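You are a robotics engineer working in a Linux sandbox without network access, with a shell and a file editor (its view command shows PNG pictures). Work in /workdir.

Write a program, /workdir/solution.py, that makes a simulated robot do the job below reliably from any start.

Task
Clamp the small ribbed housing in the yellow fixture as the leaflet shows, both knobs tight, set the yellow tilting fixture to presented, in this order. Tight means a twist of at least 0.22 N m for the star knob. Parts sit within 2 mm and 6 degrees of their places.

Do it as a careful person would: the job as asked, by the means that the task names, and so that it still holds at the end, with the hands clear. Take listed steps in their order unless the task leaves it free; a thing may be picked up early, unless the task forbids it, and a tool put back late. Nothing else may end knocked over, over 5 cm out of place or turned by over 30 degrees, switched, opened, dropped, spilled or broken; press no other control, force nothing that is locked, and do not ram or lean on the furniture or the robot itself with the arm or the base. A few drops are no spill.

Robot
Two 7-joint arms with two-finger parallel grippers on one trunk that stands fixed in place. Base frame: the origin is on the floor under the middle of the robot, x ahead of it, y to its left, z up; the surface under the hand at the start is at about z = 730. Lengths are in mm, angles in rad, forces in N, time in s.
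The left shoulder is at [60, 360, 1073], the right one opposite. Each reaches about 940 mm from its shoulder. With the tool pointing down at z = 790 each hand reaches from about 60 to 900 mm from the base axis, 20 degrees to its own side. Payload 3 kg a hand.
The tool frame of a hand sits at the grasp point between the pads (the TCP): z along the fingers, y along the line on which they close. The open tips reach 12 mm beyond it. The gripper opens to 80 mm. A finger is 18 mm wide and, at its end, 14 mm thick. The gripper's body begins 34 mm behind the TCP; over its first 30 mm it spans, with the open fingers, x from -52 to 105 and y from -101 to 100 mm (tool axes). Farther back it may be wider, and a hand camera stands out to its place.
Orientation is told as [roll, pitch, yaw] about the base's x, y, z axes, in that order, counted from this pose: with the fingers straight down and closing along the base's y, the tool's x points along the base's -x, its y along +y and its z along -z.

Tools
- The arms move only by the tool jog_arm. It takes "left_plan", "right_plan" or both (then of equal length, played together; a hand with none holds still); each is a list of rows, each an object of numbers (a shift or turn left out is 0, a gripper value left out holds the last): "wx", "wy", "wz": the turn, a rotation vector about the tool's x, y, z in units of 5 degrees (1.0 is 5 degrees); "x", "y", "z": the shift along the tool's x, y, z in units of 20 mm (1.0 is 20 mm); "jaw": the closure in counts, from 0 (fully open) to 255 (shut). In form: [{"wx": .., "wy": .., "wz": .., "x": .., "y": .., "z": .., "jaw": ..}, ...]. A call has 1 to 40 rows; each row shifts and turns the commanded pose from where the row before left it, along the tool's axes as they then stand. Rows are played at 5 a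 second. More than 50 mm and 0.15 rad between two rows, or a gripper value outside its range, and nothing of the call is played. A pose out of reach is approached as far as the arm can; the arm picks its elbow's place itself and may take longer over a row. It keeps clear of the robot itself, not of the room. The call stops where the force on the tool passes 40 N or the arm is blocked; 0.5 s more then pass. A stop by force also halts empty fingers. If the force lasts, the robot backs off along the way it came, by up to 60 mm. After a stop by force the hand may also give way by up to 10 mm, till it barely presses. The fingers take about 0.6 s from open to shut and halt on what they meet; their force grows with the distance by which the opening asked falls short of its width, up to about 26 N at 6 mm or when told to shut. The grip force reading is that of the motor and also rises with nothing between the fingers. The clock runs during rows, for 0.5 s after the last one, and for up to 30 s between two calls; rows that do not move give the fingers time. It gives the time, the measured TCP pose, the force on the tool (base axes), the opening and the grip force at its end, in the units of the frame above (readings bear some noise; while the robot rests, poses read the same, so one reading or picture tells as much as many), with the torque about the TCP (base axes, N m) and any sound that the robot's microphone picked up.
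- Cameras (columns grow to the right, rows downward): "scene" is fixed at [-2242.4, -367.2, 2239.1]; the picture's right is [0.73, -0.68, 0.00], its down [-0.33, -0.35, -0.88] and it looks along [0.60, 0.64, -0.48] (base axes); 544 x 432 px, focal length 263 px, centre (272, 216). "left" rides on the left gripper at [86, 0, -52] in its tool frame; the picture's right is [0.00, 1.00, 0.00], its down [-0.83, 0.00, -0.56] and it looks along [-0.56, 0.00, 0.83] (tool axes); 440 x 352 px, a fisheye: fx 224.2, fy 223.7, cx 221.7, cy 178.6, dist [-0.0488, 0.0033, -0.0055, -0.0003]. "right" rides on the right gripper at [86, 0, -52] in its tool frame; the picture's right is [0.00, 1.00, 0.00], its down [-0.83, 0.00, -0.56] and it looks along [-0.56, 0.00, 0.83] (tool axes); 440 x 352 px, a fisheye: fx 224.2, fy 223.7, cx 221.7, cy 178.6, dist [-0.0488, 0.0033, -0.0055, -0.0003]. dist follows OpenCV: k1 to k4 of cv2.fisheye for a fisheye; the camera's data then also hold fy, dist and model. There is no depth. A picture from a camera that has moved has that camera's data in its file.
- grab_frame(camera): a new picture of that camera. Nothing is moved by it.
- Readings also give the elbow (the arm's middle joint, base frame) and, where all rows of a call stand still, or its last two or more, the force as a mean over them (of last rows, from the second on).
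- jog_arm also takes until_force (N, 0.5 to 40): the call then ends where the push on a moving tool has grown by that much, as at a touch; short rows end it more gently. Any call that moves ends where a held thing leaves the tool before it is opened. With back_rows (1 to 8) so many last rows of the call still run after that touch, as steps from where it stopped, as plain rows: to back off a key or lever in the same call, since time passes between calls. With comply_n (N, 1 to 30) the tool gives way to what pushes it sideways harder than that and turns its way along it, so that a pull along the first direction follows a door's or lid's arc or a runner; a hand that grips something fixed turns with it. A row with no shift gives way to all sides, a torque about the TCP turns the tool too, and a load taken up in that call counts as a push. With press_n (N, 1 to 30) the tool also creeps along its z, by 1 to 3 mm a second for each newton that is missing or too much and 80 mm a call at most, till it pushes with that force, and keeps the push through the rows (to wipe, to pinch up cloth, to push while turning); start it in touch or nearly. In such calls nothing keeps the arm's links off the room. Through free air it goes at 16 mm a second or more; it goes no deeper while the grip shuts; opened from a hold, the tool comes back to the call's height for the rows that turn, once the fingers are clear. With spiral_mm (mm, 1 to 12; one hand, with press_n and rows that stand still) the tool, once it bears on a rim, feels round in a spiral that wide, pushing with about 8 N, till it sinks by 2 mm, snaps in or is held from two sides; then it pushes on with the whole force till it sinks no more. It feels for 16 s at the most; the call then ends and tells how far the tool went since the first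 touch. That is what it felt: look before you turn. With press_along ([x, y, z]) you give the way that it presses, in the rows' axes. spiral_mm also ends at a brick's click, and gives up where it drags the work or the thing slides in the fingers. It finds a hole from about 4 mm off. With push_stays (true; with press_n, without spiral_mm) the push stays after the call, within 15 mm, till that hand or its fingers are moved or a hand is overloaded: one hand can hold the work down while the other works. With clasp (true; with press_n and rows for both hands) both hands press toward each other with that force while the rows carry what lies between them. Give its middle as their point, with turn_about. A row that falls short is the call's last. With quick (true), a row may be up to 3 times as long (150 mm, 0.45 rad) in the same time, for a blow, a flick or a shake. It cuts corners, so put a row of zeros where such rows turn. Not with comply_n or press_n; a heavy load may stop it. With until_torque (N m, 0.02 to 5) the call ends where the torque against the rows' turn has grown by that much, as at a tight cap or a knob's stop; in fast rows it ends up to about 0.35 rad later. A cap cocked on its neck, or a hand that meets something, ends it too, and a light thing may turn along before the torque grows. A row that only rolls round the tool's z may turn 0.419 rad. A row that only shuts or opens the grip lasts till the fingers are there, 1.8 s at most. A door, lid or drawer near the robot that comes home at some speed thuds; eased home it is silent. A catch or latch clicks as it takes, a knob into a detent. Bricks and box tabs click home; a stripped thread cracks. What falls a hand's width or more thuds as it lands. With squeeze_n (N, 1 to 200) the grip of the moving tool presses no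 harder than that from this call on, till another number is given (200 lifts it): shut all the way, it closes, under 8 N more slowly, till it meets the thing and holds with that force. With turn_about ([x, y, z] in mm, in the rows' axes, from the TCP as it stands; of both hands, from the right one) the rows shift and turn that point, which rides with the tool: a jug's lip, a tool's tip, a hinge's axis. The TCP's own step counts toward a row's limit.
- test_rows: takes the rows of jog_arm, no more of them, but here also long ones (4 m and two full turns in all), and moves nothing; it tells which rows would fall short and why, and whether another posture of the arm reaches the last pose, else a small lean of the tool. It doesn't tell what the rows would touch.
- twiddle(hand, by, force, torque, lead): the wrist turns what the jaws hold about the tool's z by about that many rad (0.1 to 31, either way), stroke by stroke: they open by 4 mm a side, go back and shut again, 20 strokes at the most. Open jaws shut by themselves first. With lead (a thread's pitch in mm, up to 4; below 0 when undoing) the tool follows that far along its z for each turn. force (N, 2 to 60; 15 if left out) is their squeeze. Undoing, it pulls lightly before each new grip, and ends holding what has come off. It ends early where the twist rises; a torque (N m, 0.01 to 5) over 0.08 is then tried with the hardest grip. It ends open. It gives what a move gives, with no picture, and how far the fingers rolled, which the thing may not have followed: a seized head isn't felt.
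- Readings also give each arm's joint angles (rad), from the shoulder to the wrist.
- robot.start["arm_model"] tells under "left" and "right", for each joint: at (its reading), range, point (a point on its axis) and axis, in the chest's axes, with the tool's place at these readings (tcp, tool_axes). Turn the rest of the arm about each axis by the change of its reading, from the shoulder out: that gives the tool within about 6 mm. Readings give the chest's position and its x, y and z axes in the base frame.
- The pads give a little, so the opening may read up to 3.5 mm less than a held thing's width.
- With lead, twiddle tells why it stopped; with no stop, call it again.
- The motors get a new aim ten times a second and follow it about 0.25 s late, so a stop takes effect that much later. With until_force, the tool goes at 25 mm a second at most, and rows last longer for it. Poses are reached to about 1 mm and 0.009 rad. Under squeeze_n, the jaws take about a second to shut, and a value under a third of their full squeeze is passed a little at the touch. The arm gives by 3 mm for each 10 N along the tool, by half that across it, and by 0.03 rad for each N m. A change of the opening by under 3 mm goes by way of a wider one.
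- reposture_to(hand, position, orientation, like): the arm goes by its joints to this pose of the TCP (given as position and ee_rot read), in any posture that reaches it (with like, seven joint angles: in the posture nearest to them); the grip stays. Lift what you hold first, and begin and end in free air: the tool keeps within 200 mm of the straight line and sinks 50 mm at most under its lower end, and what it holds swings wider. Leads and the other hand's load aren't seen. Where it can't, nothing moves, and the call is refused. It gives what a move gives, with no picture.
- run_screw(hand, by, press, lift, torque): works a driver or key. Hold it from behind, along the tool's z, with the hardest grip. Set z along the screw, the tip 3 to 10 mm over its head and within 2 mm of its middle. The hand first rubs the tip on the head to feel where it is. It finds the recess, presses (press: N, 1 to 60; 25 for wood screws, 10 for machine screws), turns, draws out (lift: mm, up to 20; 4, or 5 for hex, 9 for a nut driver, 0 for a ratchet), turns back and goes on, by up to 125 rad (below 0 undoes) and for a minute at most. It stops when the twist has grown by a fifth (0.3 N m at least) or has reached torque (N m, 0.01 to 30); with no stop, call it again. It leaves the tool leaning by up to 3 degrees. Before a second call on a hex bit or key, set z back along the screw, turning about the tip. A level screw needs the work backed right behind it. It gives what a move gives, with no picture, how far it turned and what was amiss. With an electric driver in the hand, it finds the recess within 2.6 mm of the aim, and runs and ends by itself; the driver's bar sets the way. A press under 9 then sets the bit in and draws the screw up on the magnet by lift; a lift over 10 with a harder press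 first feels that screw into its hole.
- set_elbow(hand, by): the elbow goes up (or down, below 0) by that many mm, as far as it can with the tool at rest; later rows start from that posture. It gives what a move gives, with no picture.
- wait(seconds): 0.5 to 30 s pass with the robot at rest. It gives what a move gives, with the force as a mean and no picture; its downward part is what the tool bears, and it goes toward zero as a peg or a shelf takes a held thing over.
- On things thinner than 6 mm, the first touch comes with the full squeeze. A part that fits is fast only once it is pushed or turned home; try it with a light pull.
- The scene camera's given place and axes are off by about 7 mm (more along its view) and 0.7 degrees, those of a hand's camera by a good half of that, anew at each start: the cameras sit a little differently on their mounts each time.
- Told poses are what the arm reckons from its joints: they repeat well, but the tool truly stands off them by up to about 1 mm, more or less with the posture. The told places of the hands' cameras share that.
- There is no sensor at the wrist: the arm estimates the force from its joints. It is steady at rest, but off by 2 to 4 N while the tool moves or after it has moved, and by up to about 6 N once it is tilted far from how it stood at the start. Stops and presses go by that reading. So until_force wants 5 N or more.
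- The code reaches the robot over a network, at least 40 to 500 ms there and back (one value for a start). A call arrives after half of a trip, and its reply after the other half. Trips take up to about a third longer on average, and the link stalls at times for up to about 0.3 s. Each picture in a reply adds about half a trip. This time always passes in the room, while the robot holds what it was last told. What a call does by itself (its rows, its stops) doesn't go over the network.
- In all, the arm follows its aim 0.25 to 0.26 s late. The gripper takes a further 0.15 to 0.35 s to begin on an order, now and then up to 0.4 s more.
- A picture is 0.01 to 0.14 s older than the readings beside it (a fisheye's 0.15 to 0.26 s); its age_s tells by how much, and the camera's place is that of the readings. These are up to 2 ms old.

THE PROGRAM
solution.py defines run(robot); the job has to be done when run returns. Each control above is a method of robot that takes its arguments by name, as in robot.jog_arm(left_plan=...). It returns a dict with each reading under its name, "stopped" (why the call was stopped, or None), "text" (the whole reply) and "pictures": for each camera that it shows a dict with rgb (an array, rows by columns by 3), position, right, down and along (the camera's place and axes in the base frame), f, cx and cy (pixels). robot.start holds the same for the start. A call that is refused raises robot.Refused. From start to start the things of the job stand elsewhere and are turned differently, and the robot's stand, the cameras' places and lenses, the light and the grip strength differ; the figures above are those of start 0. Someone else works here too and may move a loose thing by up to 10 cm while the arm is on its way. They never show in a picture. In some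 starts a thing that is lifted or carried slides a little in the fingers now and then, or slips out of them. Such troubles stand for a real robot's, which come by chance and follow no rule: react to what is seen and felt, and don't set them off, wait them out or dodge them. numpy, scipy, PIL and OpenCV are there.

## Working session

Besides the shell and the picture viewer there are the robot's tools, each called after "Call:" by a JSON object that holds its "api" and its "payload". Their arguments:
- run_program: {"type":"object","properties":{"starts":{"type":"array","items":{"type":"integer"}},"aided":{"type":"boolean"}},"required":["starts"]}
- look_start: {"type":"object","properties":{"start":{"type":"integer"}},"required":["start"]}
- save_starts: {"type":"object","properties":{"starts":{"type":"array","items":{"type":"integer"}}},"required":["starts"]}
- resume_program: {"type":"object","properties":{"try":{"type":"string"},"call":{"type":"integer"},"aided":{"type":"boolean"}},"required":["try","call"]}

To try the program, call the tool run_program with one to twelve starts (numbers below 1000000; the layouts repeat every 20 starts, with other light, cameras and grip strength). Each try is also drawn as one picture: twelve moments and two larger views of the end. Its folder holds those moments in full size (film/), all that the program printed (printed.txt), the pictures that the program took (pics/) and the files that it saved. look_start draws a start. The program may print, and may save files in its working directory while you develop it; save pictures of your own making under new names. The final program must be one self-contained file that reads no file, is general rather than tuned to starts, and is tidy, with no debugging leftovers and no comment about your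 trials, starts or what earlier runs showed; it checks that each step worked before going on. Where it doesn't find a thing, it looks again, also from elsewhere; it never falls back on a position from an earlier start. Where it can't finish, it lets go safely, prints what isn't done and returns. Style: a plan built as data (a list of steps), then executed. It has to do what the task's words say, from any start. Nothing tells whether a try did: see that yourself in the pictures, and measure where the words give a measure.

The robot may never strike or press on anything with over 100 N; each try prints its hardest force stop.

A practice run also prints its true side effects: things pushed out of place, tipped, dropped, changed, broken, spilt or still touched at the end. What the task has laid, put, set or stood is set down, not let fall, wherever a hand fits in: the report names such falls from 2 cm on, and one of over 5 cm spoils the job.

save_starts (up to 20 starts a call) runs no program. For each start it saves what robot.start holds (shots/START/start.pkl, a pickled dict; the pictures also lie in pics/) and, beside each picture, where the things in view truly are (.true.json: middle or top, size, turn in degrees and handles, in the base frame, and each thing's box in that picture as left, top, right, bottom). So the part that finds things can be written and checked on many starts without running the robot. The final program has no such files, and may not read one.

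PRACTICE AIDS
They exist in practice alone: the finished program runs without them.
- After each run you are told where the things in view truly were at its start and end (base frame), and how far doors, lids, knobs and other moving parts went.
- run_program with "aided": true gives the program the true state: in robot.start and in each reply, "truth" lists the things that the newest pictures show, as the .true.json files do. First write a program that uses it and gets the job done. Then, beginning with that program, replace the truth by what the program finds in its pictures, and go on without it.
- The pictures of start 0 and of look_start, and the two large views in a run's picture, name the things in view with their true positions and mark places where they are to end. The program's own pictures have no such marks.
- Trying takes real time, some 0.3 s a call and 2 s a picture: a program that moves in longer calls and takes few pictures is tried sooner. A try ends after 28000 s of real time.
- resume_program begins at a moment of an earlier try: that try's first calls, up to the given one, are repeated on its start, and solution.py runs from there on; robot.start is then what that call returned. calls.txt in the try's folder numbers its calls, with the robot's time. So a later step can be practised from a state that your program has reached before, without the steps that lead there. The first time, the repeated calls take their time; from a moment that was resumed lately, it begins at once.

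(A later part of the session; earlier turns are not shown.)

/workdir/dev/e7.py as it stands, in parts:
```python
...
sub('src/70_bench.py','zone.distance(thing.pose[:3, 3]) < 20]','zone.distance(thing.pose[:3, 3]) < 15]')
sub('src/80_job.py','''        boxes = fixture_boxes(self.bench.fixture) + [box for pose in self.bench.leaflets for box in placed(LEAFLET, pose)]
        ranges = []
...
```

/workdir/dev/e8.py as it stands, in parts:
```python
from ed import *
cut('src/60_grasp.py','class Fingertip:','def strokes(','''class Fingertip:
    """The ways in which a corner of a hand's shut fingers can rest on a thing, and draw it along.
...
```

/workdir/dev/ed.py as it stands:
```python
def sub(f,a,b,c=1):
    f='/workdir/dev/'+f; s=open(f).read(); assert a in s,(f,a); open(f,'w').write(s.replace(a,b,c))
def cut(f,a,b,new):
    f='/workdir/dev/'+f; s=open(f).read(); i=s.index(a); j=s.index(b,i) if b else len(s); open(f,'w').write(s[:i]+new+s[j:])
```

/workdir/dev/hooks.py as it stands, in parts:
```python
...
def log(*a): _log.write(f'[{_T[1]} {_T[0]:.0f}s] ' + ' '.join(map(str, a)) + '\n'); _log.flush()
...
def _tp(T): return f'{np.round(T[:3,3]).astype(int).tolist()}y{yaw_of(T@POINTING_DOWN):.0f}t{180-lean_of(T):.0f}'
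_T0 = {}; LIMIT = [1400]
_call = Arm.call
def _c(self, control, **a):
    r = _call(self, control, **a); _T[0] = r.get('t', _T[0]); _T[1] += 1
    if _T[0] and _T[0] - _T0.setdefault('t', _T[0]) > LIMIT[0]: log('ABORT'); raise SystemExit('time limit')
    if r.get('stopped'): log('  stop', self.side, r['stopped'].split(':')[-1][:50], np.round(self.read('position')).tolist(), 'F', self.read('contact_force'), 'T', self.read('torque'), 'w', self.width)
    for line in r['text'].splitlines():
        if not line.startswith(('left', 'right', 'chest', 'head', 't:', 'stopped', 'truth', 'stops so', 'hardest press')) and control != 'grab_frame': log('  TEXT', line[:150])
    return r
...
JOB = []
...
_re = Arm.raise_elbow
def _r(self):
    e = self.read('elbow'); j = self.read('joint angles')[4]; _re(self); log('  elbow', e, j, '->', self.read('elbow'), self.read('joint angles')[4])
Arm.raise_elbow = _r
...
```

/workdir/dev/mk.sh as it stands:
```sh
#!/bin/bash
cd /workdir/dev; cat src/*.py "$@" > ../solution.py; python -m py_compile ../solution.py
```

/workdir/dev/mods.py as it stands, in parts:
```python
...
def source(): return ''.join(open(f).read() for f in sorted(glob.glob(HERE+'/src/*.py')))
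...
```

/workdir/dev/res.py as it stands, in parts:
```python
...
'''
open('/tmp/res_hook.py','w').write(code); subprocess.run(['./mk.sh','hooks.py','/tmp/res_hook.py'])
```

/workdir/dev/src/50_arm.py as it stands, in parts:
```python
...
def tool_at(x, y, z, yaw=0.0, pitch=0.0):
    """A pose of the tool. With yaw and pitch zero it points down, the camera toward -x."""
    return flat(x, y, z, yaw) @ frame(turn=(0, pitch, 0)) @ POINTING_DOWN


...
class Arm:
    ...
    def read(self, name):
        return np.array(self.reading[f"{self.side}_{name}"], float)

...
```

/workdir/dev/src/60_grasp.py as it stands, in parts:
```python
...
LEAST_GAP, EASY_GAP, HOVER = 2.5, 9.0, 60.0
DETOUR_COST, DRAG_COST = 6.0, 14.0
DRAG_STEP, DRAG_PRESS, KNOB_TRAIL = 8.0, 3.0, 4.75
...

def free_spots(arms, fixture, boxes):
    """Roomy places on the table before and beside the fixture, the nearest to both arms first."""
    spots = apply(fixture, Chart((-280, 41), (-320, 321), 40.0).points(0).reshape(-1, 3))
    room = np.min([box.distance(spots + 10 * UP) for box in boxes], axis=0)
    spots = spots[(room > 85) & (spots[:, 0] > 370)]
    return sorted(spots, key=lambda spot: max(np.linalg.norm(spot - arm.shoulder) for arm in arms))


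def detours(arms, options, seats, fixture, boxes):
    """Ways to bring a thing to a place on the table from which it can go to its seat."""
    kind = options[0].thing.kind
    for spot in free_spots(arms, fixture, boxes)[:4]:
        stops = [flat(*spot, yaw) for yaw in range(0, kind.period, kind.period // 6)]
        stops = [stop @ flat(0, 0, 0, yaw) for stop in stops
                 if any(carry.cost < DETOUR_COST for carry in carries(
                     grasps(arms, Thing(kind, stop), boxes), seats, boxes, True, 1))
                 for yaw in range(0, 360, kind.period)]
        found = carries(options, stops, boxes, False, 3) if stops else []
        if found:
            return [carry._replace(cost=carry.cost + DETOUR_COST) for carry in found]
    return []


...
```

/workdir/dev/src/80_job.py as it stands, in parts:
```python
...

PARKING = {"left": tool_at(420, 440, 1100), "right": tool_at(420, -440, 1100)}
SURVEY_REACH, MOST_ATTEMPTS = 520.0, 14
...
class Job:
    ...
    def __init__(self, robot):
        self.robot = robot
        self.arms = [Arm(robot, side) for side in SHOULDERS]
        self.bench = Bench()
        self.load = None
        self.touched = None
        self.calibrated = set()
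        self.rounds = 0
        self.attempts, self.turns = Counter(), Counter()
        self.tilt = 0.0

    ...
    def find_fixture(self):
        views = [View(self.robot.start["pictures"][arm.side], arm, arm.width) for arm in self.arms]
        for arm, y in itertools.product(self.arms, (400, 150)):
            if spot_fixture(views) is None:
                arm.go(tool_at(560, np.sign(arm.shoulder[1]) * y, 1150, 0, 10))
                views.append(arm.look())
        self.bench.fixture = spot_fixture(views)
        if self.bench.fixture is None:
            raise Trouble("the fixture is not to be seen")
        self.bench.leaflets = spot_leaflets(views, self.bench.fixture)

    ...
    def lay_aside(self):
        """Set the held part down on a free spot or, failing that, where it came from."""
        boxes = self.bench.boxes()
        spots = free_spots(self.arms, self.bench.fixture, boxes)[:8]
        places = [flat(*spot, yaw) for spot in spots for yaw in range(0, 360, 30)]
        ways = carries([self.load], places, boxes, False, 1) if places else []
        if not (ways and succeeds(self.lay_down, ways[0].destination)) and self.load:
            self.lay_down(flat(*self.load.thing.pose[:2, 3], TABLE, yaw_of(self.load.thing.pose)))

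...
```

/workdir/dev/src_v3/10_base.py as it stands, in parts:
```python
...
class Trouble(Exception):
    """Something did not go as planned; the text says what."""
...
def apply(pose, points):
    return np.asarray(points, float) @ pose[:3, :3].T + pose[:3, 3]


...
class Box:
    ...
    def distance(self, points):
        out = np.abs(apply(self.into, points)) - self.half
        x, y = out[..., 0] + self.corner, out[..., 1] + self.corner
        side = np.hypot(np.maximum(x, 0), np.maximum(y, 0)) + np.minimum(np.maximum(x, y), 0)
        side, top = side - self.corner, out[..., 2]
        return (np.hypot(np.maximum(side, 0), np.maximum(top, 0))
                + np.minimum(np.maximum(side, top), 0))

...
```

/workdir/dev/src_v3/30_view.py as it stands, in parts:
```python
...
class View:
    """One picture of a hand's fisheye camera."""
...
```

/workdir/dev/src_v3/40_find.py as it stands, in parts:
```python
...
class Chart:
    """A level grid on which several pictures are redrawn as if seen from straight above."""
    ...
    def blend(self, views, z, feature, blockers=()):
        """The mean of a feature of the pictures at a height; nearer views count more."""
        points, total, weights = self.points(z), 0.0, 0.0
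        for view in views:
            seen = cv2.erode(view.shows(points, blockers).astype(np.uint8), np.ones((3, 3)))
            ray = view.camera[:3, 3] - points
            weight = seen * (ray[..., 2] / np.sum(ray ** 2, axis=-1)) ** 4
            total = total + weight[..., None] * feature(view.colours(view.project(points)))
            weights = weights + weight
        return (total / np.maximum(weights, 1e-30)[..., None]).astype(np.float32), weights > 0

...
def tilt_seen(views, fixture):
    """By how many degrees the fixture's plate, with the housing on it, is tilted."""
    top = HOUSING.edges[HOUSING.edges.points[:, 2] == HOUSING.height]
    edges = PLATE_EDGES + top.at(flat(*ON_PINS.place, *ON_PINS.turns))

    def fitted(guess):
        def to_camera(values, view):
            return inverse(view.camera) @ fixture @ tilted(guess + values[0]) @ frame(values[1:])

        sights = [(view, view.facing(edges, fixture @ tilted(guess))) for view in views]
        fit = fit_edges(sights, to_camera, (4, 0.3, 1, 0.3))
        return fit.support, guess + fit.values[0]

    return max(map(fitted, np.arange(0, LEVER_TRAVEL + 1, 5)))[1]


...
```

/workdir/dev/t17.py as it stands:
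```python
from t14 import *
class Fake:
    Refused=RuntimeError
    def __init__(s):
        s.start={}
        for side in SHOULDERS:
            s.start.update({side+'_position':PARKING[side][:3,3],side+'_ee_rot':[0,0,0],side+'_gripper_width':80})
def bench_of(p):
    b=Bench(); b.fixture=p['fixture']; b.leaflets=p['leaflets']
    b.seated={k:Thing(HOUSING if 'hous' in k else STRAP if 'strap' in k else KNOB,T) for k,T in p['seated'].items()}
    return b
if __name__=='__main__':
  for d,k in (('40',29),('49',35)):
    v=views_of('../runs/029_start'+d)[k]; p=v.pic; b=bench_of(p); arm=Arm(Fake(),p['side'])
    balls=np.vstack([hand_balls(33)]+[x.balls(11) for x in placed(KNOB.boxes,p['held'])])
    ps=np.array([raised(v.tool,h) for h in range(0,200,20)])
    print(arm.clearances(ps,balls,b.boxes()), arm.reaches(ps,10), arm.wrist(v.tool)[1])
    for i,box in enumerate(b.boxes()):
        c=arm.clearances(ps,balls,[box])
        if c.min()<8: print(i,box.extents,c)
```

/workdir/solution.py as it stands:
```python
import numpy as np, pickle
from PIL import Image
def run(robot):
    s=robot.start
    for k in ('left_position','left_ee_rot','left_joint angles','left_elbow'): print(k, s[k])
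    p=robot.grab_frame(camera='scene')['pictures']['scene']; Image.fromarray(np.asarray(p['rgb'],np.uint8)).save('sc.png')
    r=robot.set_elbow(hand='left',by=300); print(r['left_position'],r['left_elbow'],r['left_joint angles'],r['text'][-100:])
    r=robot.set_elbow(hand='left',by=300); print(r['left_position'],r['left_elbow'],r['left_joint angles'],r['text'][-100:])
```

```bash
cd /workdir/dev; cat > e10.py <<'E'
from ed import *
sub('src/40_find.py','''        points, total, weights = self.points(z), 0.0, 0.0
''','''        if not views:
            raise Trouble("no hand could get to where it was to look")
        points, total, weights = self.points(z), 0.0, 0.0
''')
sub('src/40_find.py','''    return max(map(fitted, np.arange(0, LEVER_TRAVEL + 1, 5)))[1]
''','''    support, tilt = max(map(fitted, np.arange(0, LEVER_TRAVEL + 1, 5)))
    if support < 0.2:
        raise Trouble("the fixture's tilt is not to be seen")
    return tilt
''')
cut('src/60_grasp.py','def free_spots(','def detours(','''def free_spots(fixture, boxes):
    """Roomy places on the table before and beside the fixture, the handiest for both arms first."""
    spots = apply(fixture, Chart((-280, 41), (-320, 321), 40.0).points(0).reshape(-1, 3))
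    room = np.min([box.distance(spots + 10 * UP) for box in boxes], axis=0)
    spots = spots[(room > 85) & (spots[:, 0] > 370)]
    return sorted(spots, key=lambda spot: np.linalg.norm(spot[:2] - HANDY_SPOT))


''')
sub('src/60_grasp.py','free_spots(arms, fixture,','free_spots(fixture,',9)
sub('src/80_job.py','free_spots(self.arms, self.bench.fixture,','free_spots(self.bench.fixture,')
sub('src/60_grasp.py','DETOUR_COST, DRAG_COST =','HANDY_SPOT = (450.0, 0.0)\nDETOUR_COST, DRAG_COST =')
sub('src/80_job.py','''        self.robot = robot
        self.arms''','''        self.arms''')
sub('src/80_job.py','View(self.robot.start["pictures"][arm.side], arm, arm.width)','View(arm.robot.start["pictures"][arm.side], arm, arm.width)')
sub('src/80_job.py','tool_at(420, 440, 1100), "right": tool_at(420, -440, 1100)','tool_at(480, 440, 1120), "right": tool_at(480, -440, 1120)')
E
python e10.py; cat t41.py | head -20; grep -n "tilt_seen" ../runs/039*/log.txt | cut -c1-100; (timeout 560 python t28.py 0 1 2 3 4 5 6 7 8 9 10 11 > o1.txt 2>&1 &) ; timeout 560 python t28.py 12 13 14 15 16 17 18 19; sleep 3; cat o1.txt
```

```text
from t17 import *
ims=[]
def tilt2(views,fixture,edges,spread):
    def fitted(guess):
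        sights = [(view, view.facing(edges, fixture @ tilted(guess))) for view in views]
        fit = fit_edges(sights, lambda v, view: inverse(view.camera) @ fixture @ tilted(guess + v[0]) @ frame(v[1:]), spread)
        return round(fit.support,2), round(guess + fit.values[0],1), fit.values[1:].round(1).tolist()
    return max(map(fitted, np.arange(0, LEVER_TRAVEL + 1, 5)))
H=HOUSING.edges[HOUSING.edges.points[:,2]>40].at(flat(*ON_PINS.place,-90))
for d in sorted(glob.glob('../runs/03[69]_start*')):
    vs=[v for v in views_of(d) if v.pic['tag']=='present'][:2]
    if not vs: continue
    F=vs[0].pic['fixture']
    print(d[-8:],tilt2(vs,F,PLATE_EDGES,(4,1,1,.5)),tilt2(vs,F,PLATE_EDGES+H,(4,1,1,.5)),tilt2(vs,F,PLATE_EDGES+H,(4,.3,1,.3)))
    if d.endswith(('136','t75')): ims+=[draw(v,[(v.facing(PLATE_EDGES+H,F@tilted(40)),F@tilted(40))]) for v in vs]
sheet(ims,2)
../runs/039_start112/log.txt:237:[379 726s]   tilt_seen 39.06998112654194 
../runs/039_start115/log.txt:310:[486 1024s]   tilt_seen 38.730005123018074 
../runs/039_start132/log.txt:270:[432 780s]   tilt_seen 38.84371566514957 
../runs/039_start136/log.txt:388:[689 1330s]   tilt_seen 36.575038755761454 
../runs/039_start136/log.txt:397:[706 1355s]   tilt_seen 36.37282398084118 
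../runs/039_start136/log.txt:406:[723 1380s]   tilt_seen 36.49288897895216 
../runs/039_start62/log.txt:305:[532 1071s]   tilt_seen 37.64553616087737 
../runs/039_start65/log.txt:362:[582 1145s]   tilt_seen 37.85221488893608 
../runs/039_start75/log.txt:227:[358 657s]   tilt_seen 38.08558239598369 
../runs/039_start77/log.txt:231:[362 764s]   tilt_seen 37.887410897528554 
../runs/039_start92/log.txt:285:[456 846s]   tilt_seen 38.22810533961652 
../runs/039_start95/log.txt:262:[468 1052s]   tilt_seen 38.16862072769702 
12 l-0:0.6 l-0:0.2 l13SD[0, 128]:16.2 l10Sx:9.2 l-0:0.2 r20:3.1 r-0:0.1 11.5
13 l-0:0.6 l-0:0.2 l-0:0.1 l-0:0.4 r15:1.6 2.9
14 l-0Sx:7.0 l-0:0.6 l-0:0.2 l20Sx:11.0 l-0:0.1 l-0:0.0 r-0:0.1 6.1
15 l-0:0.6 l-0:0.2 l-0:0.4 l15:1.7 r23SD[-32, 55]:16.0 r5:2.1 11.4
16 r-0:1.0 l-5:0.7 l12SD[0, 96]:18.3 l25Sx:11.3 r-0:0.2 r-0:0.0 r11SD[12, -21]:19.3 r15:5.4 23.2
17 l-0:0.6 l-0:0.2 l-0Sx:7.0 l-0:0.1 l10:1.0 r-5:0.8 2.8
18 l-0:0.6 l-0:0.2 l-0:0.3 r-0:0.3 l5:0.7 1.9
19 r5Sx:8.0 l-0:0.6 l-0:0.2 r-0:0.2 r-0:0.2 r-0:0.0 4.3
0 l-0Sx:7.1 l-0:0.6 l-0:0.2 l-0:0.1 r-5:0.9 l15:1.7 3.2
1 l-0:0.6 l-0:0.2 l-0Sx:7.0 r-0:0.1 r-0:0.3 r-0:0.1 3.5
2 l-0S:6.1 r5:0.6 l-0:0.2 l5Sx:7.6 r-0:0.2 r-0:0.2 r-0:0.0 5.2
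3 l-0Sx:7.1 l-0:0.6 l-0:0.2 l-0:0.1 l-0:0.2 r-0:0.1 4.7
4 l-0:0.6 l-0:0.2 l-0:0.4 r-0:0.2 r-0:0.0 3.3
5 l-0:0.6 l-0:0.2 l20S:9.6 r-0:0.2 r-0:0.2 r-0:0.0 3.2
6 r-0:2.4 l-0:0.2 l-0Sx:8.1 r-0:0.2 l-0:0.3 r-5:0.6 4.3
7 l-0:0.6 l-0:0.2 l-0Sx:12.5 r-0:0.1 l-0:0.0 r20:2.0 3.3
8 l-0:0.6 l10:1.1 l-25:5.9 r-0:0.2 r-0:0.0 3.1
9 l-0:0.6 l-0:0.2 l-0Sx:7.4 l-0:0.1 l-0:0.0 r-10:1.1 3.5
10 l-0:0.6 l30:3.2 l-0Sx:7.2 l-0:0.3 l-0:0.0 r5:1.3 3.2
11 l-0:0.6 l-0:0.2 l-0:0.1 l-0:0.0 r-0:0.1 4.4
```

```bash
cd /workdir/dev; timeout 500 python t41.py 2>&1 | awk '{print $1, $(NF-4), $(NF-3)}' | head -30; sed -i 's/^_T0 = {}; LIMIT = \[1400\]/_T0 = {}; LIMIT = [2000]/' hooks.py; python - <<'E'
from ed import *
sub('hooks.py',"""e = self.read('elbow'); j = self.read('joint angles')[4]; _re(self); log('  elbow', e, j, '->', self.read('elbow'), self.read('joint angles')[4])""",
"""e = self.read('elbow'); _re(self); rack = RACK.at(JOB[0].bench.fixture)
    if (e != self.read('elbow')).any(): log('  elbow', self.side, e, '->', self.read('elbow'), self.read('joint angles')[:3], 'rack', rack.distance(np.array([e, self.read('elbow')])).round())""")
sub('hooks.py',"""    for line in r['text'].splitlines():""","""    if JOB and JOB[0].bench.fixture is not None and control == 'jog_arm' and RACK.at(JOB[0].bench.fixture).distance(self.read('elbow')) < 140: log('  NEAR RACK', self.read('elbow'), RACK.at(JOB[0].bench.fixture).distance(self.read('elbow')).round(), TAG[0])
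    for line in r['text'].splitlines():""")
E
./mk.sh hooks.py
```

```text
_start58 (np.float64(0.53), np.float64(40.3),
_start59 (np.float64(0.56), np.float64(40.2),
_start60 (np.float64(0.54), np.float64(39.9),
_start66 (np.float64(0.54), np.float64(39.7),
_start67 (np.float64(0.57), np.float64(40.2),
_start68 (np.float64(0.54), np.float64(39.3),
_start69 (np.float64(0.54), np.float64(39.3),
_start70 (np.float64(0.55), np.float64(40.0),
_start74 (np.float64(0.49), np.float64(39.5),
start112 (np.float64(0.58), np.float64(40.2),
start115 (np.float64(0.52), np.float64(39.8),
start132 (np.float64(0.51), np.float64(40.2),
start136 (np.float64(0.46), np.float64(39.2),
_start62 (np.float64(0.5), np.float64(39.6),
_start65 (np.float64(0.49), np.float64(39.4),
_start75 (np.float64(0.56), np.float64(39.6),
_start77 (np.float64(0.49), np.float64(39.2),
_start92 (np.float64(0.47), np.float64(39.8),
_start95 (np.float64(0.45), np.float64(39.8),
```

Call:
{"api": "run_program", "payload": {"starts": [36,156,176,35,135,32,152,34,48,30,39,33]}}

```text
start 36: the program ran to its end; ended at 1091 s after 566 calls; force stops 0; side effects: none; picture: runs/044_start36/film.png
truly, at the start (base frame, mm): small ribbed housing middle [502.0, 148.0, 752.0], turned 162.0 degrees; clamp strap middle [779.0, 298.0, 735.0], turned 142.0 degrees; clamp strap middle [845.0, 10.0, 735.0], turned -105.0 degrees; star knob middle [837.0, -74.0, 740.0], turned -80.0 degrees; star knob middle [723.0, -309.0, 740.0], turned 169.0 degrees; yellow tilting fixture middle [731.0, -82.0, 795.0], turned to -0.0 degrees (shut 0.0, open 40.0)
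truly, at the end (base frame, mm): small ribbed housing middle [719.0, -68.0, 809.0], turned -90.0 degrees; clamp strap middle [701.0, 12.0, 829.0], turned 90.0 degrees; clamp strap middle [702.0, -148.0, 830.0], turned 90.0 degrees; star knob middle [692.0, -148.0, 841.0], turned 26.0 degrees; star knob middle [692.0, 12.0, 841.0], turned 64.0 degrees; yellow tilting fixture middle [733.0, -82.0, 798.0], turned to 40.0 degrees (shut 0.0, open 40.0); oil seal middle [688.0, -503.0, 736.0], turned -90.0 degrees
truly, parts that move: yellow tilting fixture turns from 0 (shut) to 40 (open) degrees: -0 at the start, -0 to 40 on the way, 40 at the end
  trouble: no knob is in sight and within reach
Done: the housing is clamped and the fixture is presented.

start 156: the program ran to its end; ended at 1111 s after 532 calls; force stops 0; side effects: none; picture: runs/044_start156/film.png
truly, at the start (base frame, mm): small ribbed housing middle [502.0, 148.0, 752.0], turned 162.0 degrees; clamp strap middle [779.0, 298.0, 735.0], turned 142.0 degrees; clamp strap middle [845.0, 10.0, 735.0], turned -105.0 degrees; star knob middle [837.0, -74.0, 740.0], turned -80.0 degrees; star knob middle [723.0, -308.0, 740.0], turned 169.0 degrees; yellow tilting fixture middle [731.0, -82.0, 795.0], turned to -0.0 degrees (shut 0.0, open 40.0); oil seal middle [688.0, -503.0, 736.0], turned -90.0 degrees; wide bore plug middle [773.0, -503.0, 738.0], turned -90.0 degrees
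truly, at the end (base frame, mm): small ribbed housing middle [719.0, -68.0, 809.0], turned -90.0 degrees; clamp strap middle [701.0, 12.0, 829.0], turned 90.0 degrees; clamp strap middle [702.0, -149.0, 830.0], turned -90.0 degrees; star knob middle [692.0, -148.0, 841.0], turned 85.0 degrees; star knob middle [692.0, 12.0, 841.0], turned 61.0 degrees; yellow tilting fixture middle [733.0, -82.0, 798.0], turned to 40.0 degrees (shut 0.0, open 40.0); oil seal middle [688.0, -503.0, 736.0], turned -90.0 degrees
truly, parts that move: yellow tilting fixture turns from 0 (shut) to 40 (open) degrees: -0 at the start, -0 to 40 on the way, 40 at the end
Done: the housing is clamped and the fixture is presented.

start 176: the program ran to its end; ended at 1144 s after 626 calls; force stops 0; side effects: none; picture: runs/044_start176/film.png
truly, at the start (base frame, mm): small ribbed housing middle [502.0, 148.0, 752.0], turned 162.0 degrees; clamp strap middle [779.0, 298.0, 735.0], turned 142.0 degrees; clamp strap middle [845.0, 10.0, 735.0], turned -105.0 degrees; star knob middle [837.0, -74.0, 740.0], turned -80.0 degrees; star knob middle [723.0, -309.0, 740.0], turned 169.0 degrees; yellow tilting fixture middle [731.0, -82.0, 795.0], turned to -0.0 degrees (shut 0.0, open 40.0); oil seal middle [688.0, -503.0, 736.0], turned -90.0 degrees
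truly, at the end (base frame, mm): small ribbed housing middle [719.0, -68.0, 809.0], turned -90.0 degrees; clamp strap middle [702.0, 12.0, 830.0], turned 90.0 degrees; clamp strap middle [702.0, -148.0, 830.0], turned -90.0 degrees; star knob middle [692.0, -148.0, 841.0], turned 16.0 degrees; star knob middle [692.0, 12.0, 841.0], turned 64.0 degrees; yellow tilting fixture middle [733.0, -82.0, 798.0], turned to 39.9 degrees (shut 0.0, open 40.0); oil seal middle [688.0, -503.0, 736.0], turned -90.0 degrees
truly, parts that move: yellow tilting fixture turns from 0 (shut) to 40 (open) degrees: -0 at the start, -0 to 39.9 on the way, 39.9 at the end
  trouble: something slipped from the right hand
  trouble: something slipped from the left hand
Done: the housing is clamped and the fixture is presented.

start 35: the program ran to its end; ended at 742 s after 400 calls; force stops 0; side effects: none; picture: runs/044_start35/film.png
truly, at the start (base frame, mm): small ribbed housing middle [562.0, 200.0, 752.0], turned 67.0 degrees; clamp strap middle [497.0, 17.0, 735.0], turned 16.0 degrees; clamp strap middle [735.0, 312.0, 735.0], turned -118.0 degrees; star knob middle [830.0, -131.0, 740.0], turned -82.0 degrees; star knob middle [820.0, 57.0, 740.0], turned -51.0 degrees; yellow tilting fixture middle [681.0, -32.0, 795.0], turned to -0.0 degrees (shut 0.0, open 40.0)
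truly, at the end (base frame, mm): small ribbed housing middle [669.0, -18.0, 809.0], turned -90.0 degrees; clamp strap middle [651.0, 62.0, 829.0], turned -91.0 degrees; clamp strap middle [652.0, -98.0, 830.0], turned 90.0 degrees; star knob middle [642.0, -98.0, 841.0], turned -32.0 degrees; star knob middle [642.0, 62.0, 841.0], turned 90.0 degrees; yellow tilting fixture middle [683.0, -32.0, 798.0], turned to 40.0 degrees (shut 0.0, open 40.0); oil seal middle [638.0, -453.0, 736.0], turned -90.0 degrees
truly, parts that move: yellow tilting fixture turns from 0 (shut) to 40 (open) degrees: -0 at the start, -0 to 40 on the way, 40 at the end
Done: the housing is clamped and the fixture is presented.

start 135: the program ran to its end; ended at 1019 s after 582 calls; force stops 0; side effects: none; picture: runs/044_start135/film.png
truly, at the start (base frame, mm): small ribbed housing middle [562.0, 200.0, 752.0], turned 67.0 degrees; clamp strap middle [497.0, 17.0, 735.0], turned 16.0 degrees; clamp strap middle [735.0, 312.0, 735.0], turned -118.0 degrees; star knob middle [830.0, -131.0, 740.0], turned -82.0 degrees; star knob middle [820.0, 57.0, 740.0], turned -51.0 degrees; yellow tilting fixture middle [681.0, -32.0, 795.0], turned to -0.0 degrees (shut 0.0, open 40.0); oil seal middle [638.0, -453.0, 736.0], turned -90.0 degrees; wide bore plug middle [723.0, -453.0, 738.0], turned -90.0 degrees
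truly, at the end (base frame, mm): small ribbed housing middle [669.0, -18.0, 809.0], turned -90.0 degrees; clamp strap middle [652.0, -97.0, 830.0], turned 90.0 degrees; clamp strap middle [651.0, 62.0, 829.0], turned 89.0 degrees; star knob middle [642.0, -98.0, 841.0], turned 41.0 degrees; star knob middle [642.0, 62.0, 841.0], turned 89.0 degrees; yellow tilting fixture middle [683.0, -32.0, 798.0], turned to 40.0 degrees (shut 0.0, open 40.0); oil seal middle [638.0, -453.0, 736.0], turned -90.0 degrees
truly, parts that move: yellow tilting fixture turns from 0 (shut) to 40 (open) degrees: -0 at the start, -0 to 40 on the way, 40 at the end
  trouble: something slipped from the right hand
Done: the housing is clamped and the fixture is presented.

start 32: the program ran to its end; ended at 806 s after 431 calls; force stops 0; side effects: none; picture: runs/044_start32/film.png
truly, at the start (base frame, mm): small ribbed housing middle [562.0, 107.0, 752.0], turned -150.0 degrees; clamp strap middle [820.0, 294.0, 735.0], turned -157.0 degrees; clamp strap middle [853.0, 31.0, 735.0], turned 58.0 degrees; star knob middle [657.0, -275.0, 740.0], turned 104.0 degrees; star knob middle [795.0, -155.0, 740.0], turned 71.0 degrees; yellow tilting fixture middle [731.0, 68.0, 795.0], turned to -0.0 degrees (shut 0.0, open 40.0)
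truly, at the end (base frame, mm): small ribbed housing middle [719.0, 82.0, 809.0], turned -90.0 degrees; clamp strap middle [702.0, 162.0, 829.0], turned 90.0 degrees; clamp strap middle [702.0, 2.0, 830.0], turned -90.0 degrees; star knob middle [692.0, 162.0, 841.0], turned -123.0 degrees; star knob middle [692.0, 2.0, 841.0], turned -89.0 degrees; yellow tilting fixture middle [733.0, 68.0, 798.0], turned to 40.0 degrees (shut 0.0, open 40.0); oil seal middle [688.0, -353.0, 736.0], turned -90.0 degrees
truly, parts that move: yellow tilting fixture turns from 0 (shut) to 40 (open) degrees: -0 at the start, -0 to 40 on the way, 40 at the end
Done: the housing is clamped and the fixture is presented.

start 152: the program ran to its end; ended at 747 s after 418 calls; force stops 0; side effects: none; picture: runs/044_start152/film.png
truly, at the start (base frame, mm): small ribbed housing middle [562.0, 107.0, 752.0], turned -150.0 degrees; clamp strap middle [820.0, 294.0, 735.0], turned -157.0 degrees; clamp strap middle [853.0, 31.0, 735.0], turned 58.0 degrees; star knob middle [657.0, -275.0, 740.0], turned 104.0 degrees; star knob middle [795.0, -155.0, 740.0], turned 71.0 degrees; yellow tilting fixture middle [731.0, 68.0, 795.0], turned to -0.0 degrees (shut 0.0, open 40.0); oil seal middle [688.0, -353.0, 736.0], turned -90.0 degrees
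truly, at the end (base frame, mm): small ribbed housing middle [719.0, 82.0, 809.0], turned -90.0 degrees; clamp strap middle [702.0, 161.0, 829.0], turned 90.0 degrees; clamp strap middle [702.0, 2.0, 830.0], turned 90.0 degrees; star knob middle [692.0, 162.0, 841.0], turned -121.0 degrees; star knob middle [692.0, 2.0, 841.0], turned -97.0 degrees; yellow tilting fixture middle [733.0, 68.0, 798.0], turned to 39.9 degrees (shut 0.0, open 40.0); oil seal middle [688.0, -353.0, 736.0], turned -90.0 degrees
truly, parts that move: yellow tilting fixture turns from 0 (shut) to 40 (open) degrees: -0 at the start, -0 to 39.9 on the way, 39.9 at the end
Done: the housing is clamped and the fixture is presented.

start 34: the program ran to its end; ended at 930 s after 506 calls; force stops 0; side effects: none; picture: runs/044_start34/film.png
truly, at the start (base frame, mm): small ribbed housing middle [803.0, 214.0, 752.0], turned 99.0 degrees; clamp strap middle [688.0, 372.0, 735.0], turned -129.0 degrees; clamp strap middle [831.0, 115.0, 735.0], turned -167.0 degrees; star knob middle [595.0, -177.0, 740.0], turned 141.0 degrees; star knob middle [469.0, 123.0, 740.0], turned -40.0 degrees; yellow tilting fixture middle [681.0, 68.0, 795.0], turned to -0.0 degrees (shut 0.0, open 40.0); wide bore plug middle [723.0, -353.0, 738.0], turned -90.0 degrees; oil seal middle [638.0, -353.0, 736.0], turned -90.0 degrees
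truly, at the end (base frame, mm): small ribbed housing middle [669.0, 82.0, 809.0], turned -90.0 degrees; clamp strap middle [651.0, 163.0, 829.0], turned 89.0 degrees; clamp strap middle [651.0, 1.0, 829.0], turned -90.0 degrees; star knob middle [642.0, 2.0, 841.0], turned 20.0 degrees; star knob middle [642.0, 162.0, 841.0], turned 57.0 degrees; yellow tilting fixture middle [683.0, 68.0, 798.0], turned to 40.0 degrees (shut 0.0, open 40.0); oil seal middle [638.0, -353.0, 736.0], turned -90.0 degrees
truly, parts that move: yellow tilting fixture turns from 0 (shut) to 40 (open) degrees: -0 at the start, -0 to 40 on the way, 40 at the end
  trouble: something slipped from the left hand
  trouble: something slipped from the left hand
Done: the housing is clamped and the fixture is presented.

start 48: the program ran to its end; ended at 656 s after 352 calls; force stops 0; side effects: none; picture: runs/044_start48/film.png
truly, at the start (base frame, mm): small ribbed housing middle [425.0, 142.0, 752.0], turned -97.0 degrees; clamp strap middle [755.0, 12.0, 735.0], turned -5.0 degrees; clamp strap middle [831.0, 312.0, 735.0], turned -164.0 degrees; star knob middle [637.0, -297.0, 740.0], turned -20.0 degrees; star knob middle [515.0, -216.0, 740.0], turned 116.0 degrees; yellow tilting fixture middle [631.0, -32.0, 795.0], turned to -0.0 degrees (shut 0.0, open 40.0)
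truly, at the end (base frame, mm): small ribbed housing middle [619.0, -18.0, 809.0], turned -90.0 degrees; clamp strap middle [602.0, 62.0, 829.0], turned 90.0 degrees; clamp strap middle [602.0, -99.0, 829.0], turned 90.0 degrees; star knob middle [592.0, 62.0, 841.0], turned 17.0 degrees; star knob middle [592.0, -98.0, 841.0], turned 27.0 degrees; yellow tilting fixture middle [633.0, -32.0, 798.0], turned to 40.0 degrees (shut 0.0, open 40.0); oil seal middle [588.0, -453.0, 736.0], turned -90.0 degrees; wide bore plug middle [673.0, -453.0, 738.0], turned -90.0 degrees
truly, parts that move: yellow tilting fixture turns from 0 (shut) to 40 (open) degrees: -0 at the start, -0 to 40 on the way, 40 at the end
Done: the housing is clamped and the fixture is presented.

start 30: the program ran to its end; ended at 684 s after 381 calls; force stops 0; side effects: none; picture: runs/044_start30/film.png
truly, at the start (base frame, mm): small ribbed housing middle [680.0, 495.0, 752.0], turned 38.0 degrees; clamp strap middle [765.0, 320.0, 735.0], turned 70.0 degrees; clamp strap middle [482.0, 269.0, 735.0], turned -67.0 degrees; star knob middle [719.0, 47.0, 740.0], turned 149.0 degrees; star knob middle [517.0, 32.0, 740.0], turned 33.0 degrees; yellow tilting fixture middle [631.0, 218.0, 795.0], turned to -0.0 degrees (shut 0.0, open 40.0); oil seal middle [588.0, -203.0, 736.0], turned -90.0 degrees; wide bore plug middle [673.0, -203.0, 738.0], turned -90.0 degrees
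truly, at the end (base frame, mm): small ribbed housing middle [619.0, 232.0, 809.0], turned -90.0 degrees; clamp strap middle [602.0, 153.0, 830.0], turned 90.0 degrees; clamp strap middle [601.0, 313.0, 829.0], turned 90.0 degrees; star knob middle [592.0, 152.0, 841.0], turned 150.0 degrees; star knob middle [592.0, 312.0, 841.0], turned -56.0 degrees; yellow tilting fixture middle [633.0, 218.0, 798.0], turned to 40.0 degrees (shut 0.0, open 40.0)
truly, parts that move: yellow tilting fixture turns from 0 (shut) to 40 (open) degrees: -0 at the start, -0 to 40 on the way, 40 at the end
Done: the housing is clamped and the fixture is presented.

start 39: the program ran to its end; ended at 707 s after 376 calls; force stops 0; side effects: none; picture: runs/044_start39/film.png
truly, at the start (base frame, mm): small ribbed housing middle [739.0, -24.0, 752.0], turned -64.0 degrees; clamp strap middle [406.0, 196.0, 735.0], turned -72.0 degrees; clamp strap middle [471.0, -37.0, 735.0], turned 170.0 degrees; star knob middle [469.0, -248.0, 740.0], turned -145.0 degrees; star knob middle [436.0, -176.0, 740.0], turned -151.0 degrees; yellow tilting fixture middle [631.0, -32.0, 795.0], turned to -0.0 degrees (shut 0.0, open 40.0)
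truly, at the end (base frame, mm): small ribbed housing middle [619.0, -18.0, 809.0], turned -90.0 degrees; clamp strap middle [601.0, 62.0, 829.0], turned -91.0 degrees; clamp strap middle [602.0, -97.0, 830.0], turned -91.0 degrees; star knob middle [592.0, -98.0, 841.0], turned -150.0 degrees; star knob middle [592.0, 62.0, 841.0], turned 19.0 degrees; yellow tilting fixture middle [633.0, -32.0, 798.0], turned to 40.0 degrees (shut 0.0, open 40.0); oil seal middle [588.0, -453.0, 736.0], turned -90.0 degrees; wide bore plug middle [673.0, -453.0, 738.0], turned -90.0 degrees
truly, parts that move: yellow tilting fixture turns from 0 (shut) to 40 (open) degrees: -0 at the start, -0 to 40 on the way, 40 at the end
Done: the housing is clamped and the fixture is presented.

start 33: the program ran to its end; ended at 752 s after 377 calls; force stops 0; side effects: none; picture: runs/044_start33/film.png
truly, at the start (base frame, mm): small ribbed housing middle [571.0, 356.0, 752.0], turned 25.0 degrees; clamp strap middle [451.0, 365.0, 735.0], turned 43.0 degrees; clamp strap middle [350.0, 127.0, 735.0], turned 78.0 degrees; star knob middle [402.0, -148.0, 740.0], turned 103.0 degrees; star knob middle [692.0, -94.0, 740.0], turned -15.0 degrees; yellow tilting fixture middle [581.0, 68.0, 795.0], turned to -0.0 degrees (shut 0.0, open 40.0); leaflet middle [803.0, 187.0, 863.0], turned -81.0 degrees; oil seal middle [538.0, -353.0, 736.0], turned -90.0 degrees; wide bore plug middle [623.0, -353.0, 738.0], turned -90.0 degrees
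truly, at the end (base frame, mm): small ribbed housing middle [569.0, 82.0, 809.0], turned -90.0 degrees; clamp strap middle [551.0, 162.0, 829.0], turned -91.0 degrees; clamp strap middle [552.0, 3.0, 829.0], turned 90.0 degrees; star knob middle [542.0, 162.0, 841.0], turned -87.0 degrees; star knob middle [542.0, 2.0, 841.0], turned -39.0 degrees; yellow tilting fixture middle [583.0, 68.0, 798.0], turned to 40.0 degrees (shut 0.0, open 40.0); oil seal middle [538.0, -353.0, 736.0], turned -90.0 degrees; wide bore plug middle [623.0, -353.0, 738.0], turned -90.0 degrees
truly, parts that move: yellow tilting fixture turns from 0 (shut) to 40 (open) degrees: -0 at the start, -0 to 40 on the way, 40 at the end
  trouble: something slipped from the left hand
Done: the housing is clamped and the fixture is presented.
```

```bash
cd /workdir; rm -rf dev/src_v4; cp -r dev/src dev/src_v4
grep -E "leant|NEAR RACK|blocked|thud|crack" runs/044*/log.txt | cut -c6-150 | head -40; echo; grep -E "wind " runs/044*/log.txt | grep -v "5.30 (5.3" | sed 's/np.float64//; s#runs/044_start##; s#/log.txt##' | awk '{printf "%s %s %s %s | ", $1,$4,$6,$8} END{print ""}' | fold -w 220
```

```text
044_start34/log.txt:[187 307s]   TEXT heard: thud
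044_start36/log.txt:[279 510s]   TEXT the right wrist leant on something, up to 9 N
044_start36/log.txt:[280 512s]   TEXT the right wrist leant on something, up to 6 N

135:[510 True 6.12 0.48, | 135:[532 False 6.87 0.48, | 135:[542 True 6.89 0.38, | 135:[559 True 6.58 0.48, | 152:[365 True 6.16 0.48, | 152:[383 True 6.06 0.48, | 152:[394 True 6.17 0.48, | 156:[433 False 6.90 0.48, | 15
6:[443 True 6.90 0.38, | 156:[469 False 6.90 0.48, | 156:[488 True 6.98 0.38, | 156:[512 True 7.48 0.48, | 176:[566 True 6.13 0.48, | 176:[591 True 6.15 0.48, | 176:[606 True 6.14 0.48, | 30:[327 True 6.43 0.48, | 30:[34
5 True 6.17 0.48, | 30:[362 True 6.54 0.48, | 32:[375 True 6.16 0.48, | 32:[393 True 6.08 0.48, | 32:[407 True 6.52 0.48, | 33:[324 True 6.13 0.48, | 33:[342 True 6.07 0.48, | 33:[353 True 6.14 0.48, | 34:[441 True 6.20 
0.48, | 34:[468 True 6.43 0.48, | 34:[482 True 6.57 0.48, | 35:[339 True 6.14 0.48, | 35:[357 True 6.08 0.48, | 35:[377 True 6.91 0.48, | 36:[509 True 6.68 0.48, | 36:[531 True 6.12 0.48, | 36:[546 True 6.68 0.48, | 39:[
318 True 6.18 0.48, | 39:[336 True 6.08 0.48, | 39:[353 True 6.27 0.48, | 48:[300 True 6.45 0.48, | 48:[318 True 6.12 0.48, | 48:[329 True 6.45 0.48, | 
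```

```bash
cd /workdir; for s in 36 156 176 35 135; do echo == $s; grep -E "easiest_carry|identify|trouble|drag " runs/044_start$s/log.txt | cut -c1-170; done
```

```text
== 36
[41 53s]   easiest_carry housing0 [501, 150, 730]y162 right [501, 150, 768]y-18t0 (0, 180, 55, True) open 79 -> seat [728, -68, 790]y-90 cost 1.0 
[67 116s]   easiest_carry strap1 [779, 300, 730]y142 left [778, 300, 745]y-38t5 (0, 180, 22, True) open 46 -> seat [728, 12, 834]y90 cost 0.7 
[97 158s]   easiest_carry strap1 [845, 11, 730]y76 left [861, 30, 758]y-144t30 None open 0 -> drag [845, 107, 730]y76 cost 18.0 (10.3)
[105 179s] drag 
[143 240s]   identify ('strap1', '[845, 106, 730]y79') 
[143 240s]   easiest_carry strap1 [845, 106, 730]y79 left [843, 105, 746]y-161t20 (0, 120, 59, False) open 80.0 -> stage [448, 12, 730]y-150 cost 11.6 
[166 282s]   easiest_carry strap1 [447, 13, 730]y29 right [447, 13, 744]y29t0 (0, 0, 22, True) open 46 -> seat [728, -148, 834]y90 cost 0.2 
[194 324s]   easiest_carry knob2 [724, -308, 730]y50 right [724, -308, 752]y110t0 (0, 60, 34, True) open 58 -> seat [728, 12, 851]y-30 cost 0.0 
[263 470s]   easiest_carry knob2 [837, -72, 730]y40 right [836, -60, 768]y-161t26 None open 0 -> drag [857, -107, 730]y40 cost 18.9 (8.4)
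[275 500s] drag 
[303 547s]   identify ('knob2', '[844, -5, 730]y-16') (2.3)
[303 547s]   easiest_carry None (6.3)
[303 547s] PRINT   trouble: no knob is in sight and within reach
[320 579s]   easiest_carry knob2 [845, -4, 730]y43 right [844, 6, 769]y-164t36 None open 0 -> drag [845, -132, 730]y43 cost 22.1 (5.5)
[331 611s] drag 
[363 665s]   identify ('knob2', '[844, -134, 730]y20') (2.8)
[363 665s]   easiest_carry knob2 [844, -134, 730]y20 right [843, -134, 752]y170t10 (0, 150, 34, True) open 58 -> seat [728, -148, 851]y-165 cost 6.2 (7.1)
== 156
[40 56s]   easiest_carry housing0 [501, 150, 730]y162 right [501, 150, 768]y-18t0 (0, 180, 55, True) open 79 -> seat [728, -69, 790]y-90 cost 1.0 
[66 121s]   easiest_carry strap1 [777, 301, 730]y142 left [777, 301, 744]y-38t0 (0, 180, 22, True) open 46 -> seat [728, 11, 834]y90 cost 0.6 
[93 163s]   easiest_carry strap1 [844, 11, 730]y76 left [860, 29, 758]y-145t29 None open 0 -> drag [844, 107, 730]y76 cost 17.7 (10.3)
[102 186s] drag 
[140 252s]   identify ('strap1', '[846, 106, 730]y78') 
[140 252s]   easiest_carry strap1 [846, 106, 730]y78 left [844, 105, 747]y-147t25 (0, 135, 50, False) open 74 -> stage [448, 12, 730]y180 cost 11.3 
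[163 296s]   easiest_carry strap1 [444, 15, 730]y135 right [444, 15, 744]y135t0 (0, 0, 22, True) open 46 -> seat [728, -149, 834]y90 cost 0.2 
[189 338s]   easiest_carry knob2 [723, -309, 730]y48 right [723, -309, 752]y108t0 (0, 60, 34, True) open 58 -> seat [728, 11, 851]y-30 cost 0.0 
[258 490s]   easiest_carry knob2 [836, -72, 730]y40 right [841, -60, 767]y171t16 None open 0 -> drag [856, -107, 730]y40 cost 18.4 (8.7)
[269 518s]   easiest_carry knob2 [838, -75, 730]y40 right [839, -63, 768]y-167t25 None open 0 -> drag [850, -96, 730]y40 cost 18.5 (8.9)
[273 531s] drag 
[305 585s]   identify ('knob2', '[851, -95, 730]y38') (3.0)
[305 585s]   easiest_carry knob2 [851, -95, 730]y38 right [849, -95, 752]y-162t15 (0, 160, 34, True) open 58 -> seat [728, -149, 851]y-105 cost 4.5 
== 176
[41 53s]   easiest_carry housing0 [503, 149, 730]y162 right [503, 149, 768]y-18t0 (0, 180, 55, True) open 79 -> seat [728, -68, 790]y-90 cost 1.0 
[49 92s] PRINT   trouble: something slipped from the right hand
[73 128s]   identify ('housing0', '[500, 154, 730]y160') (10.2)
[73 128s]   easiest_carry housing0 [500, 154, 730]y160 right [500, 154, 768]y-20t0 (0, 180, 55, True) open 79 -> seat [728, -68, 790]y-90 cost 1.0 
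[102 182s]   easiest_carry strap1 [779, 300, 730]y142 left [779, 300, 745]y-38t5 (0, 180, 22, True) open 46 -> seat [728, 12, 834]y90 cost 0.7 
[132 225s]   easiest_carry strap1 [846, 11, 730]y75 left [863, 29, 758]y-146t29 None open 0 -> drag [847, 107, 730]y75 cost 17.5 (13.1)
[139 247s] drag 
[178 310s]   identify ('strap1', '[845, 106, 730]y74') 
[178 310s]   easiest_carry strap1 [845, 106, 730]y74 left [843, 105, 747]y-151t25 (0, 135, 50, False) open 74 -> stage [448, 13, 730]y180 cost 10.6 
[195 338s] PRINT   trouble: something slipped from the left hand
[229 386s]   identify ('strap1', '[860, 78, 730]y30') 
[229 386s]   easiest_carry strap1 [860, 78, 730]y30 left [849, 72, 756]y-121t21 None open 0 -> drag [828, 133, 730]y30 cost 15.5 (14.9)
[239 416s] drag 
[276 473s]   identify ('strap1', '[823, 138, 730]y47') 
[276 473s]   easiest_carry strap1 [823, 138, 730]y47 left [821, 137, 746]y-133t20 (0, 180, 22, True) open 46 -> stage [448, 13, 730]y150 cost 8.1 
[300 514s]   easiest_carry strap1 [447, 12, 730]y150 right [447, 12, 744]y150t0 (0, 0, 22, True) open 46 -> seat [727, -148, 834]y90 cost 0.2 
[329 557s]   easiest_carry knob2 [723, -307, 730]y49 right [723, -307, 752]y109t0 (0, 60, 34, True) open 58 -> seat [728, 12, 851]y-30 cost 0.0 
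[398 703s]   easiest_carry knob2 [838, -72, 730]y40 right [839, -60, 768]y-166t23 None open 0 -> drag [850, -93, 730]y40 cost 17.9 (7.1)
[410 730s] drag 
[443 782s]   identify ('knob2', '[848, -96, 730]y34') (2.5)
[443 782s]   easiest_carry knob2 [848, -96, 730]y34 right [846, -96, 752]y-156t15 (0, 170, 34, True) open 58 -> seat [727, -148, 851]y180 cost 5.2 
== 35
[39 47s]   easiest_carry housing0 [562, 202, 730]y68 left [562, 202, 768]y68t0 (0, 0, 55, True) open 79 -> seat [678, -17, 790]y-90 cost 0.6 
[67 111s]   easiest_carry strap1 [497, 18, 730]y15 left [497, 18, 744]y15t0 (0, 0, 22, True) open 46 -> seat [678, 63, 834]y-90 cost 0.2 
[93 146s]   easiest_carry strap1 [736, 314, 730]y62 left [736, 314, 744]y62t0 (0, 0, 22, True) open 46 -> seat [678, -97, 834]y-90 cost 0.4 
[121 186s]   easiest_carry knob2 [820, 58, 730]y10 left [818, 58, 752]y160t15 (0, 150, 34, True) open 58 -> seat [678, 63, 851]y180 cost 1.7 
[189 322s]   easiest_carry knob2 [829, -130, 730]y38 right [833, -123, 770]y-37t41 None open 0 -> drag [797, -186, 730]y38 cost 15.9 (8.3)
[199 344s] drag 
[229 390s]   identify ('knob2', '[798, -184, 730]y38') (2.5)
[229 390s]   easiest_carry knob2 [798, -184, 730]y38 right [799, -185, 752]y-62t15 (0, 260, 34, True) open 58 -> seat [678, -97, 851]y150 cost 2.0 
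== 135
[39 43s]   easiest_carry housing0 [562, 200, 730]y67 left [562, 200, 768]y67t0 (0, 0, 55, True) open 79 -> seat [679, -18, 790]y-90 cost 0.6 
[67 104s]   easiest_carry strap1 [736, 314, 730]y62 left [736, 314, 744]y62t0 (0, 0, 22, True) open 46 -> seat [679, 62, 834]y-90 cost 0.2 
[96 143s]   easiest_carry strap1 [497, 16, 730]y16 right [497, 16, 744]y16t0 (0, 0, 22, True) open 46 -> seat [679, -98, 834]y90 cost 0.2 
[125 179s]   easiest_carry knob2 [820, 56, 730]y9 left [819, 57, 752]y159t15 (0, 150, 34, True) open 58 -> seat [679, 62, 851]y180 cost 1.8 
[198 324s]   easiest_carry knob2 [829, -131, 730]y37 right [831, -143, 769]y158t30 None open 0 -> drag [797, -76, 730]y37 cost 15.9 (10.1)
[209 350s]   easiest_carry knob2 [830, -134, 730]y37 right [832, -127, 770]y34t41 None open 0 -> drag [798, -190, 730]y37 cost 16.0 (11.8)
[217 374s] drag 
[247 416s]   identify ('knob2', '[797, -189, 730]y29') (3.1)
[247 416s]   easiest_carry knob2 [797, -189, 730]y29 right [798, -190, 752]y-61t15 (0, 270, 34, True) open 58 -> seat [679, -98, 851]y135 cost 2.0 
[261 440s] PRINT   trouble: something slipped from the right hand
[282 465s]   identify ('knob14', '[850, -213, 730]y11') (2.3)
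[282 465s]   easiest_carry knob14 [850, -213, 730]y11 right [849, -216, 747]y-109t37 (0, 240, 34, True) open 58 -> stage [479, -18, 730]y150 cost 15.7 
[328 536s]   identify ('knob14', '[479, -16, 730]y37') (3.3)
[328 536s]   easiest_carry knob14 [479, -16, 730]y37 right [482, -14, 747]y37t45 (0, 0, 34, True) open 58 -> stage [486, -14, 746]y30 cost 11.2 (7.0)
[369 603s]   identify ('knob9', '[482, -25, 730]y23') (2.7)
[369 603s]   easiest_carry knob9 [482, -25, 730]y23 right [483, -24, 752]y-157t20 (0, 180, 34, True) open 58 -> stage [425, -26, 743]y-150 cost 9.7 (2.3)
[407 660s]   identify ('knob2', '[446, -14, 730]y40') (2.5)
[407 660s]   easiest_carry knob2 [446, -14, 730]y40 right [446, -14, 752]y-30t0 (0, 290, 34, True) open 58 -> seat [679, -98, 851]y75 cost 0.0 (1.2)
```

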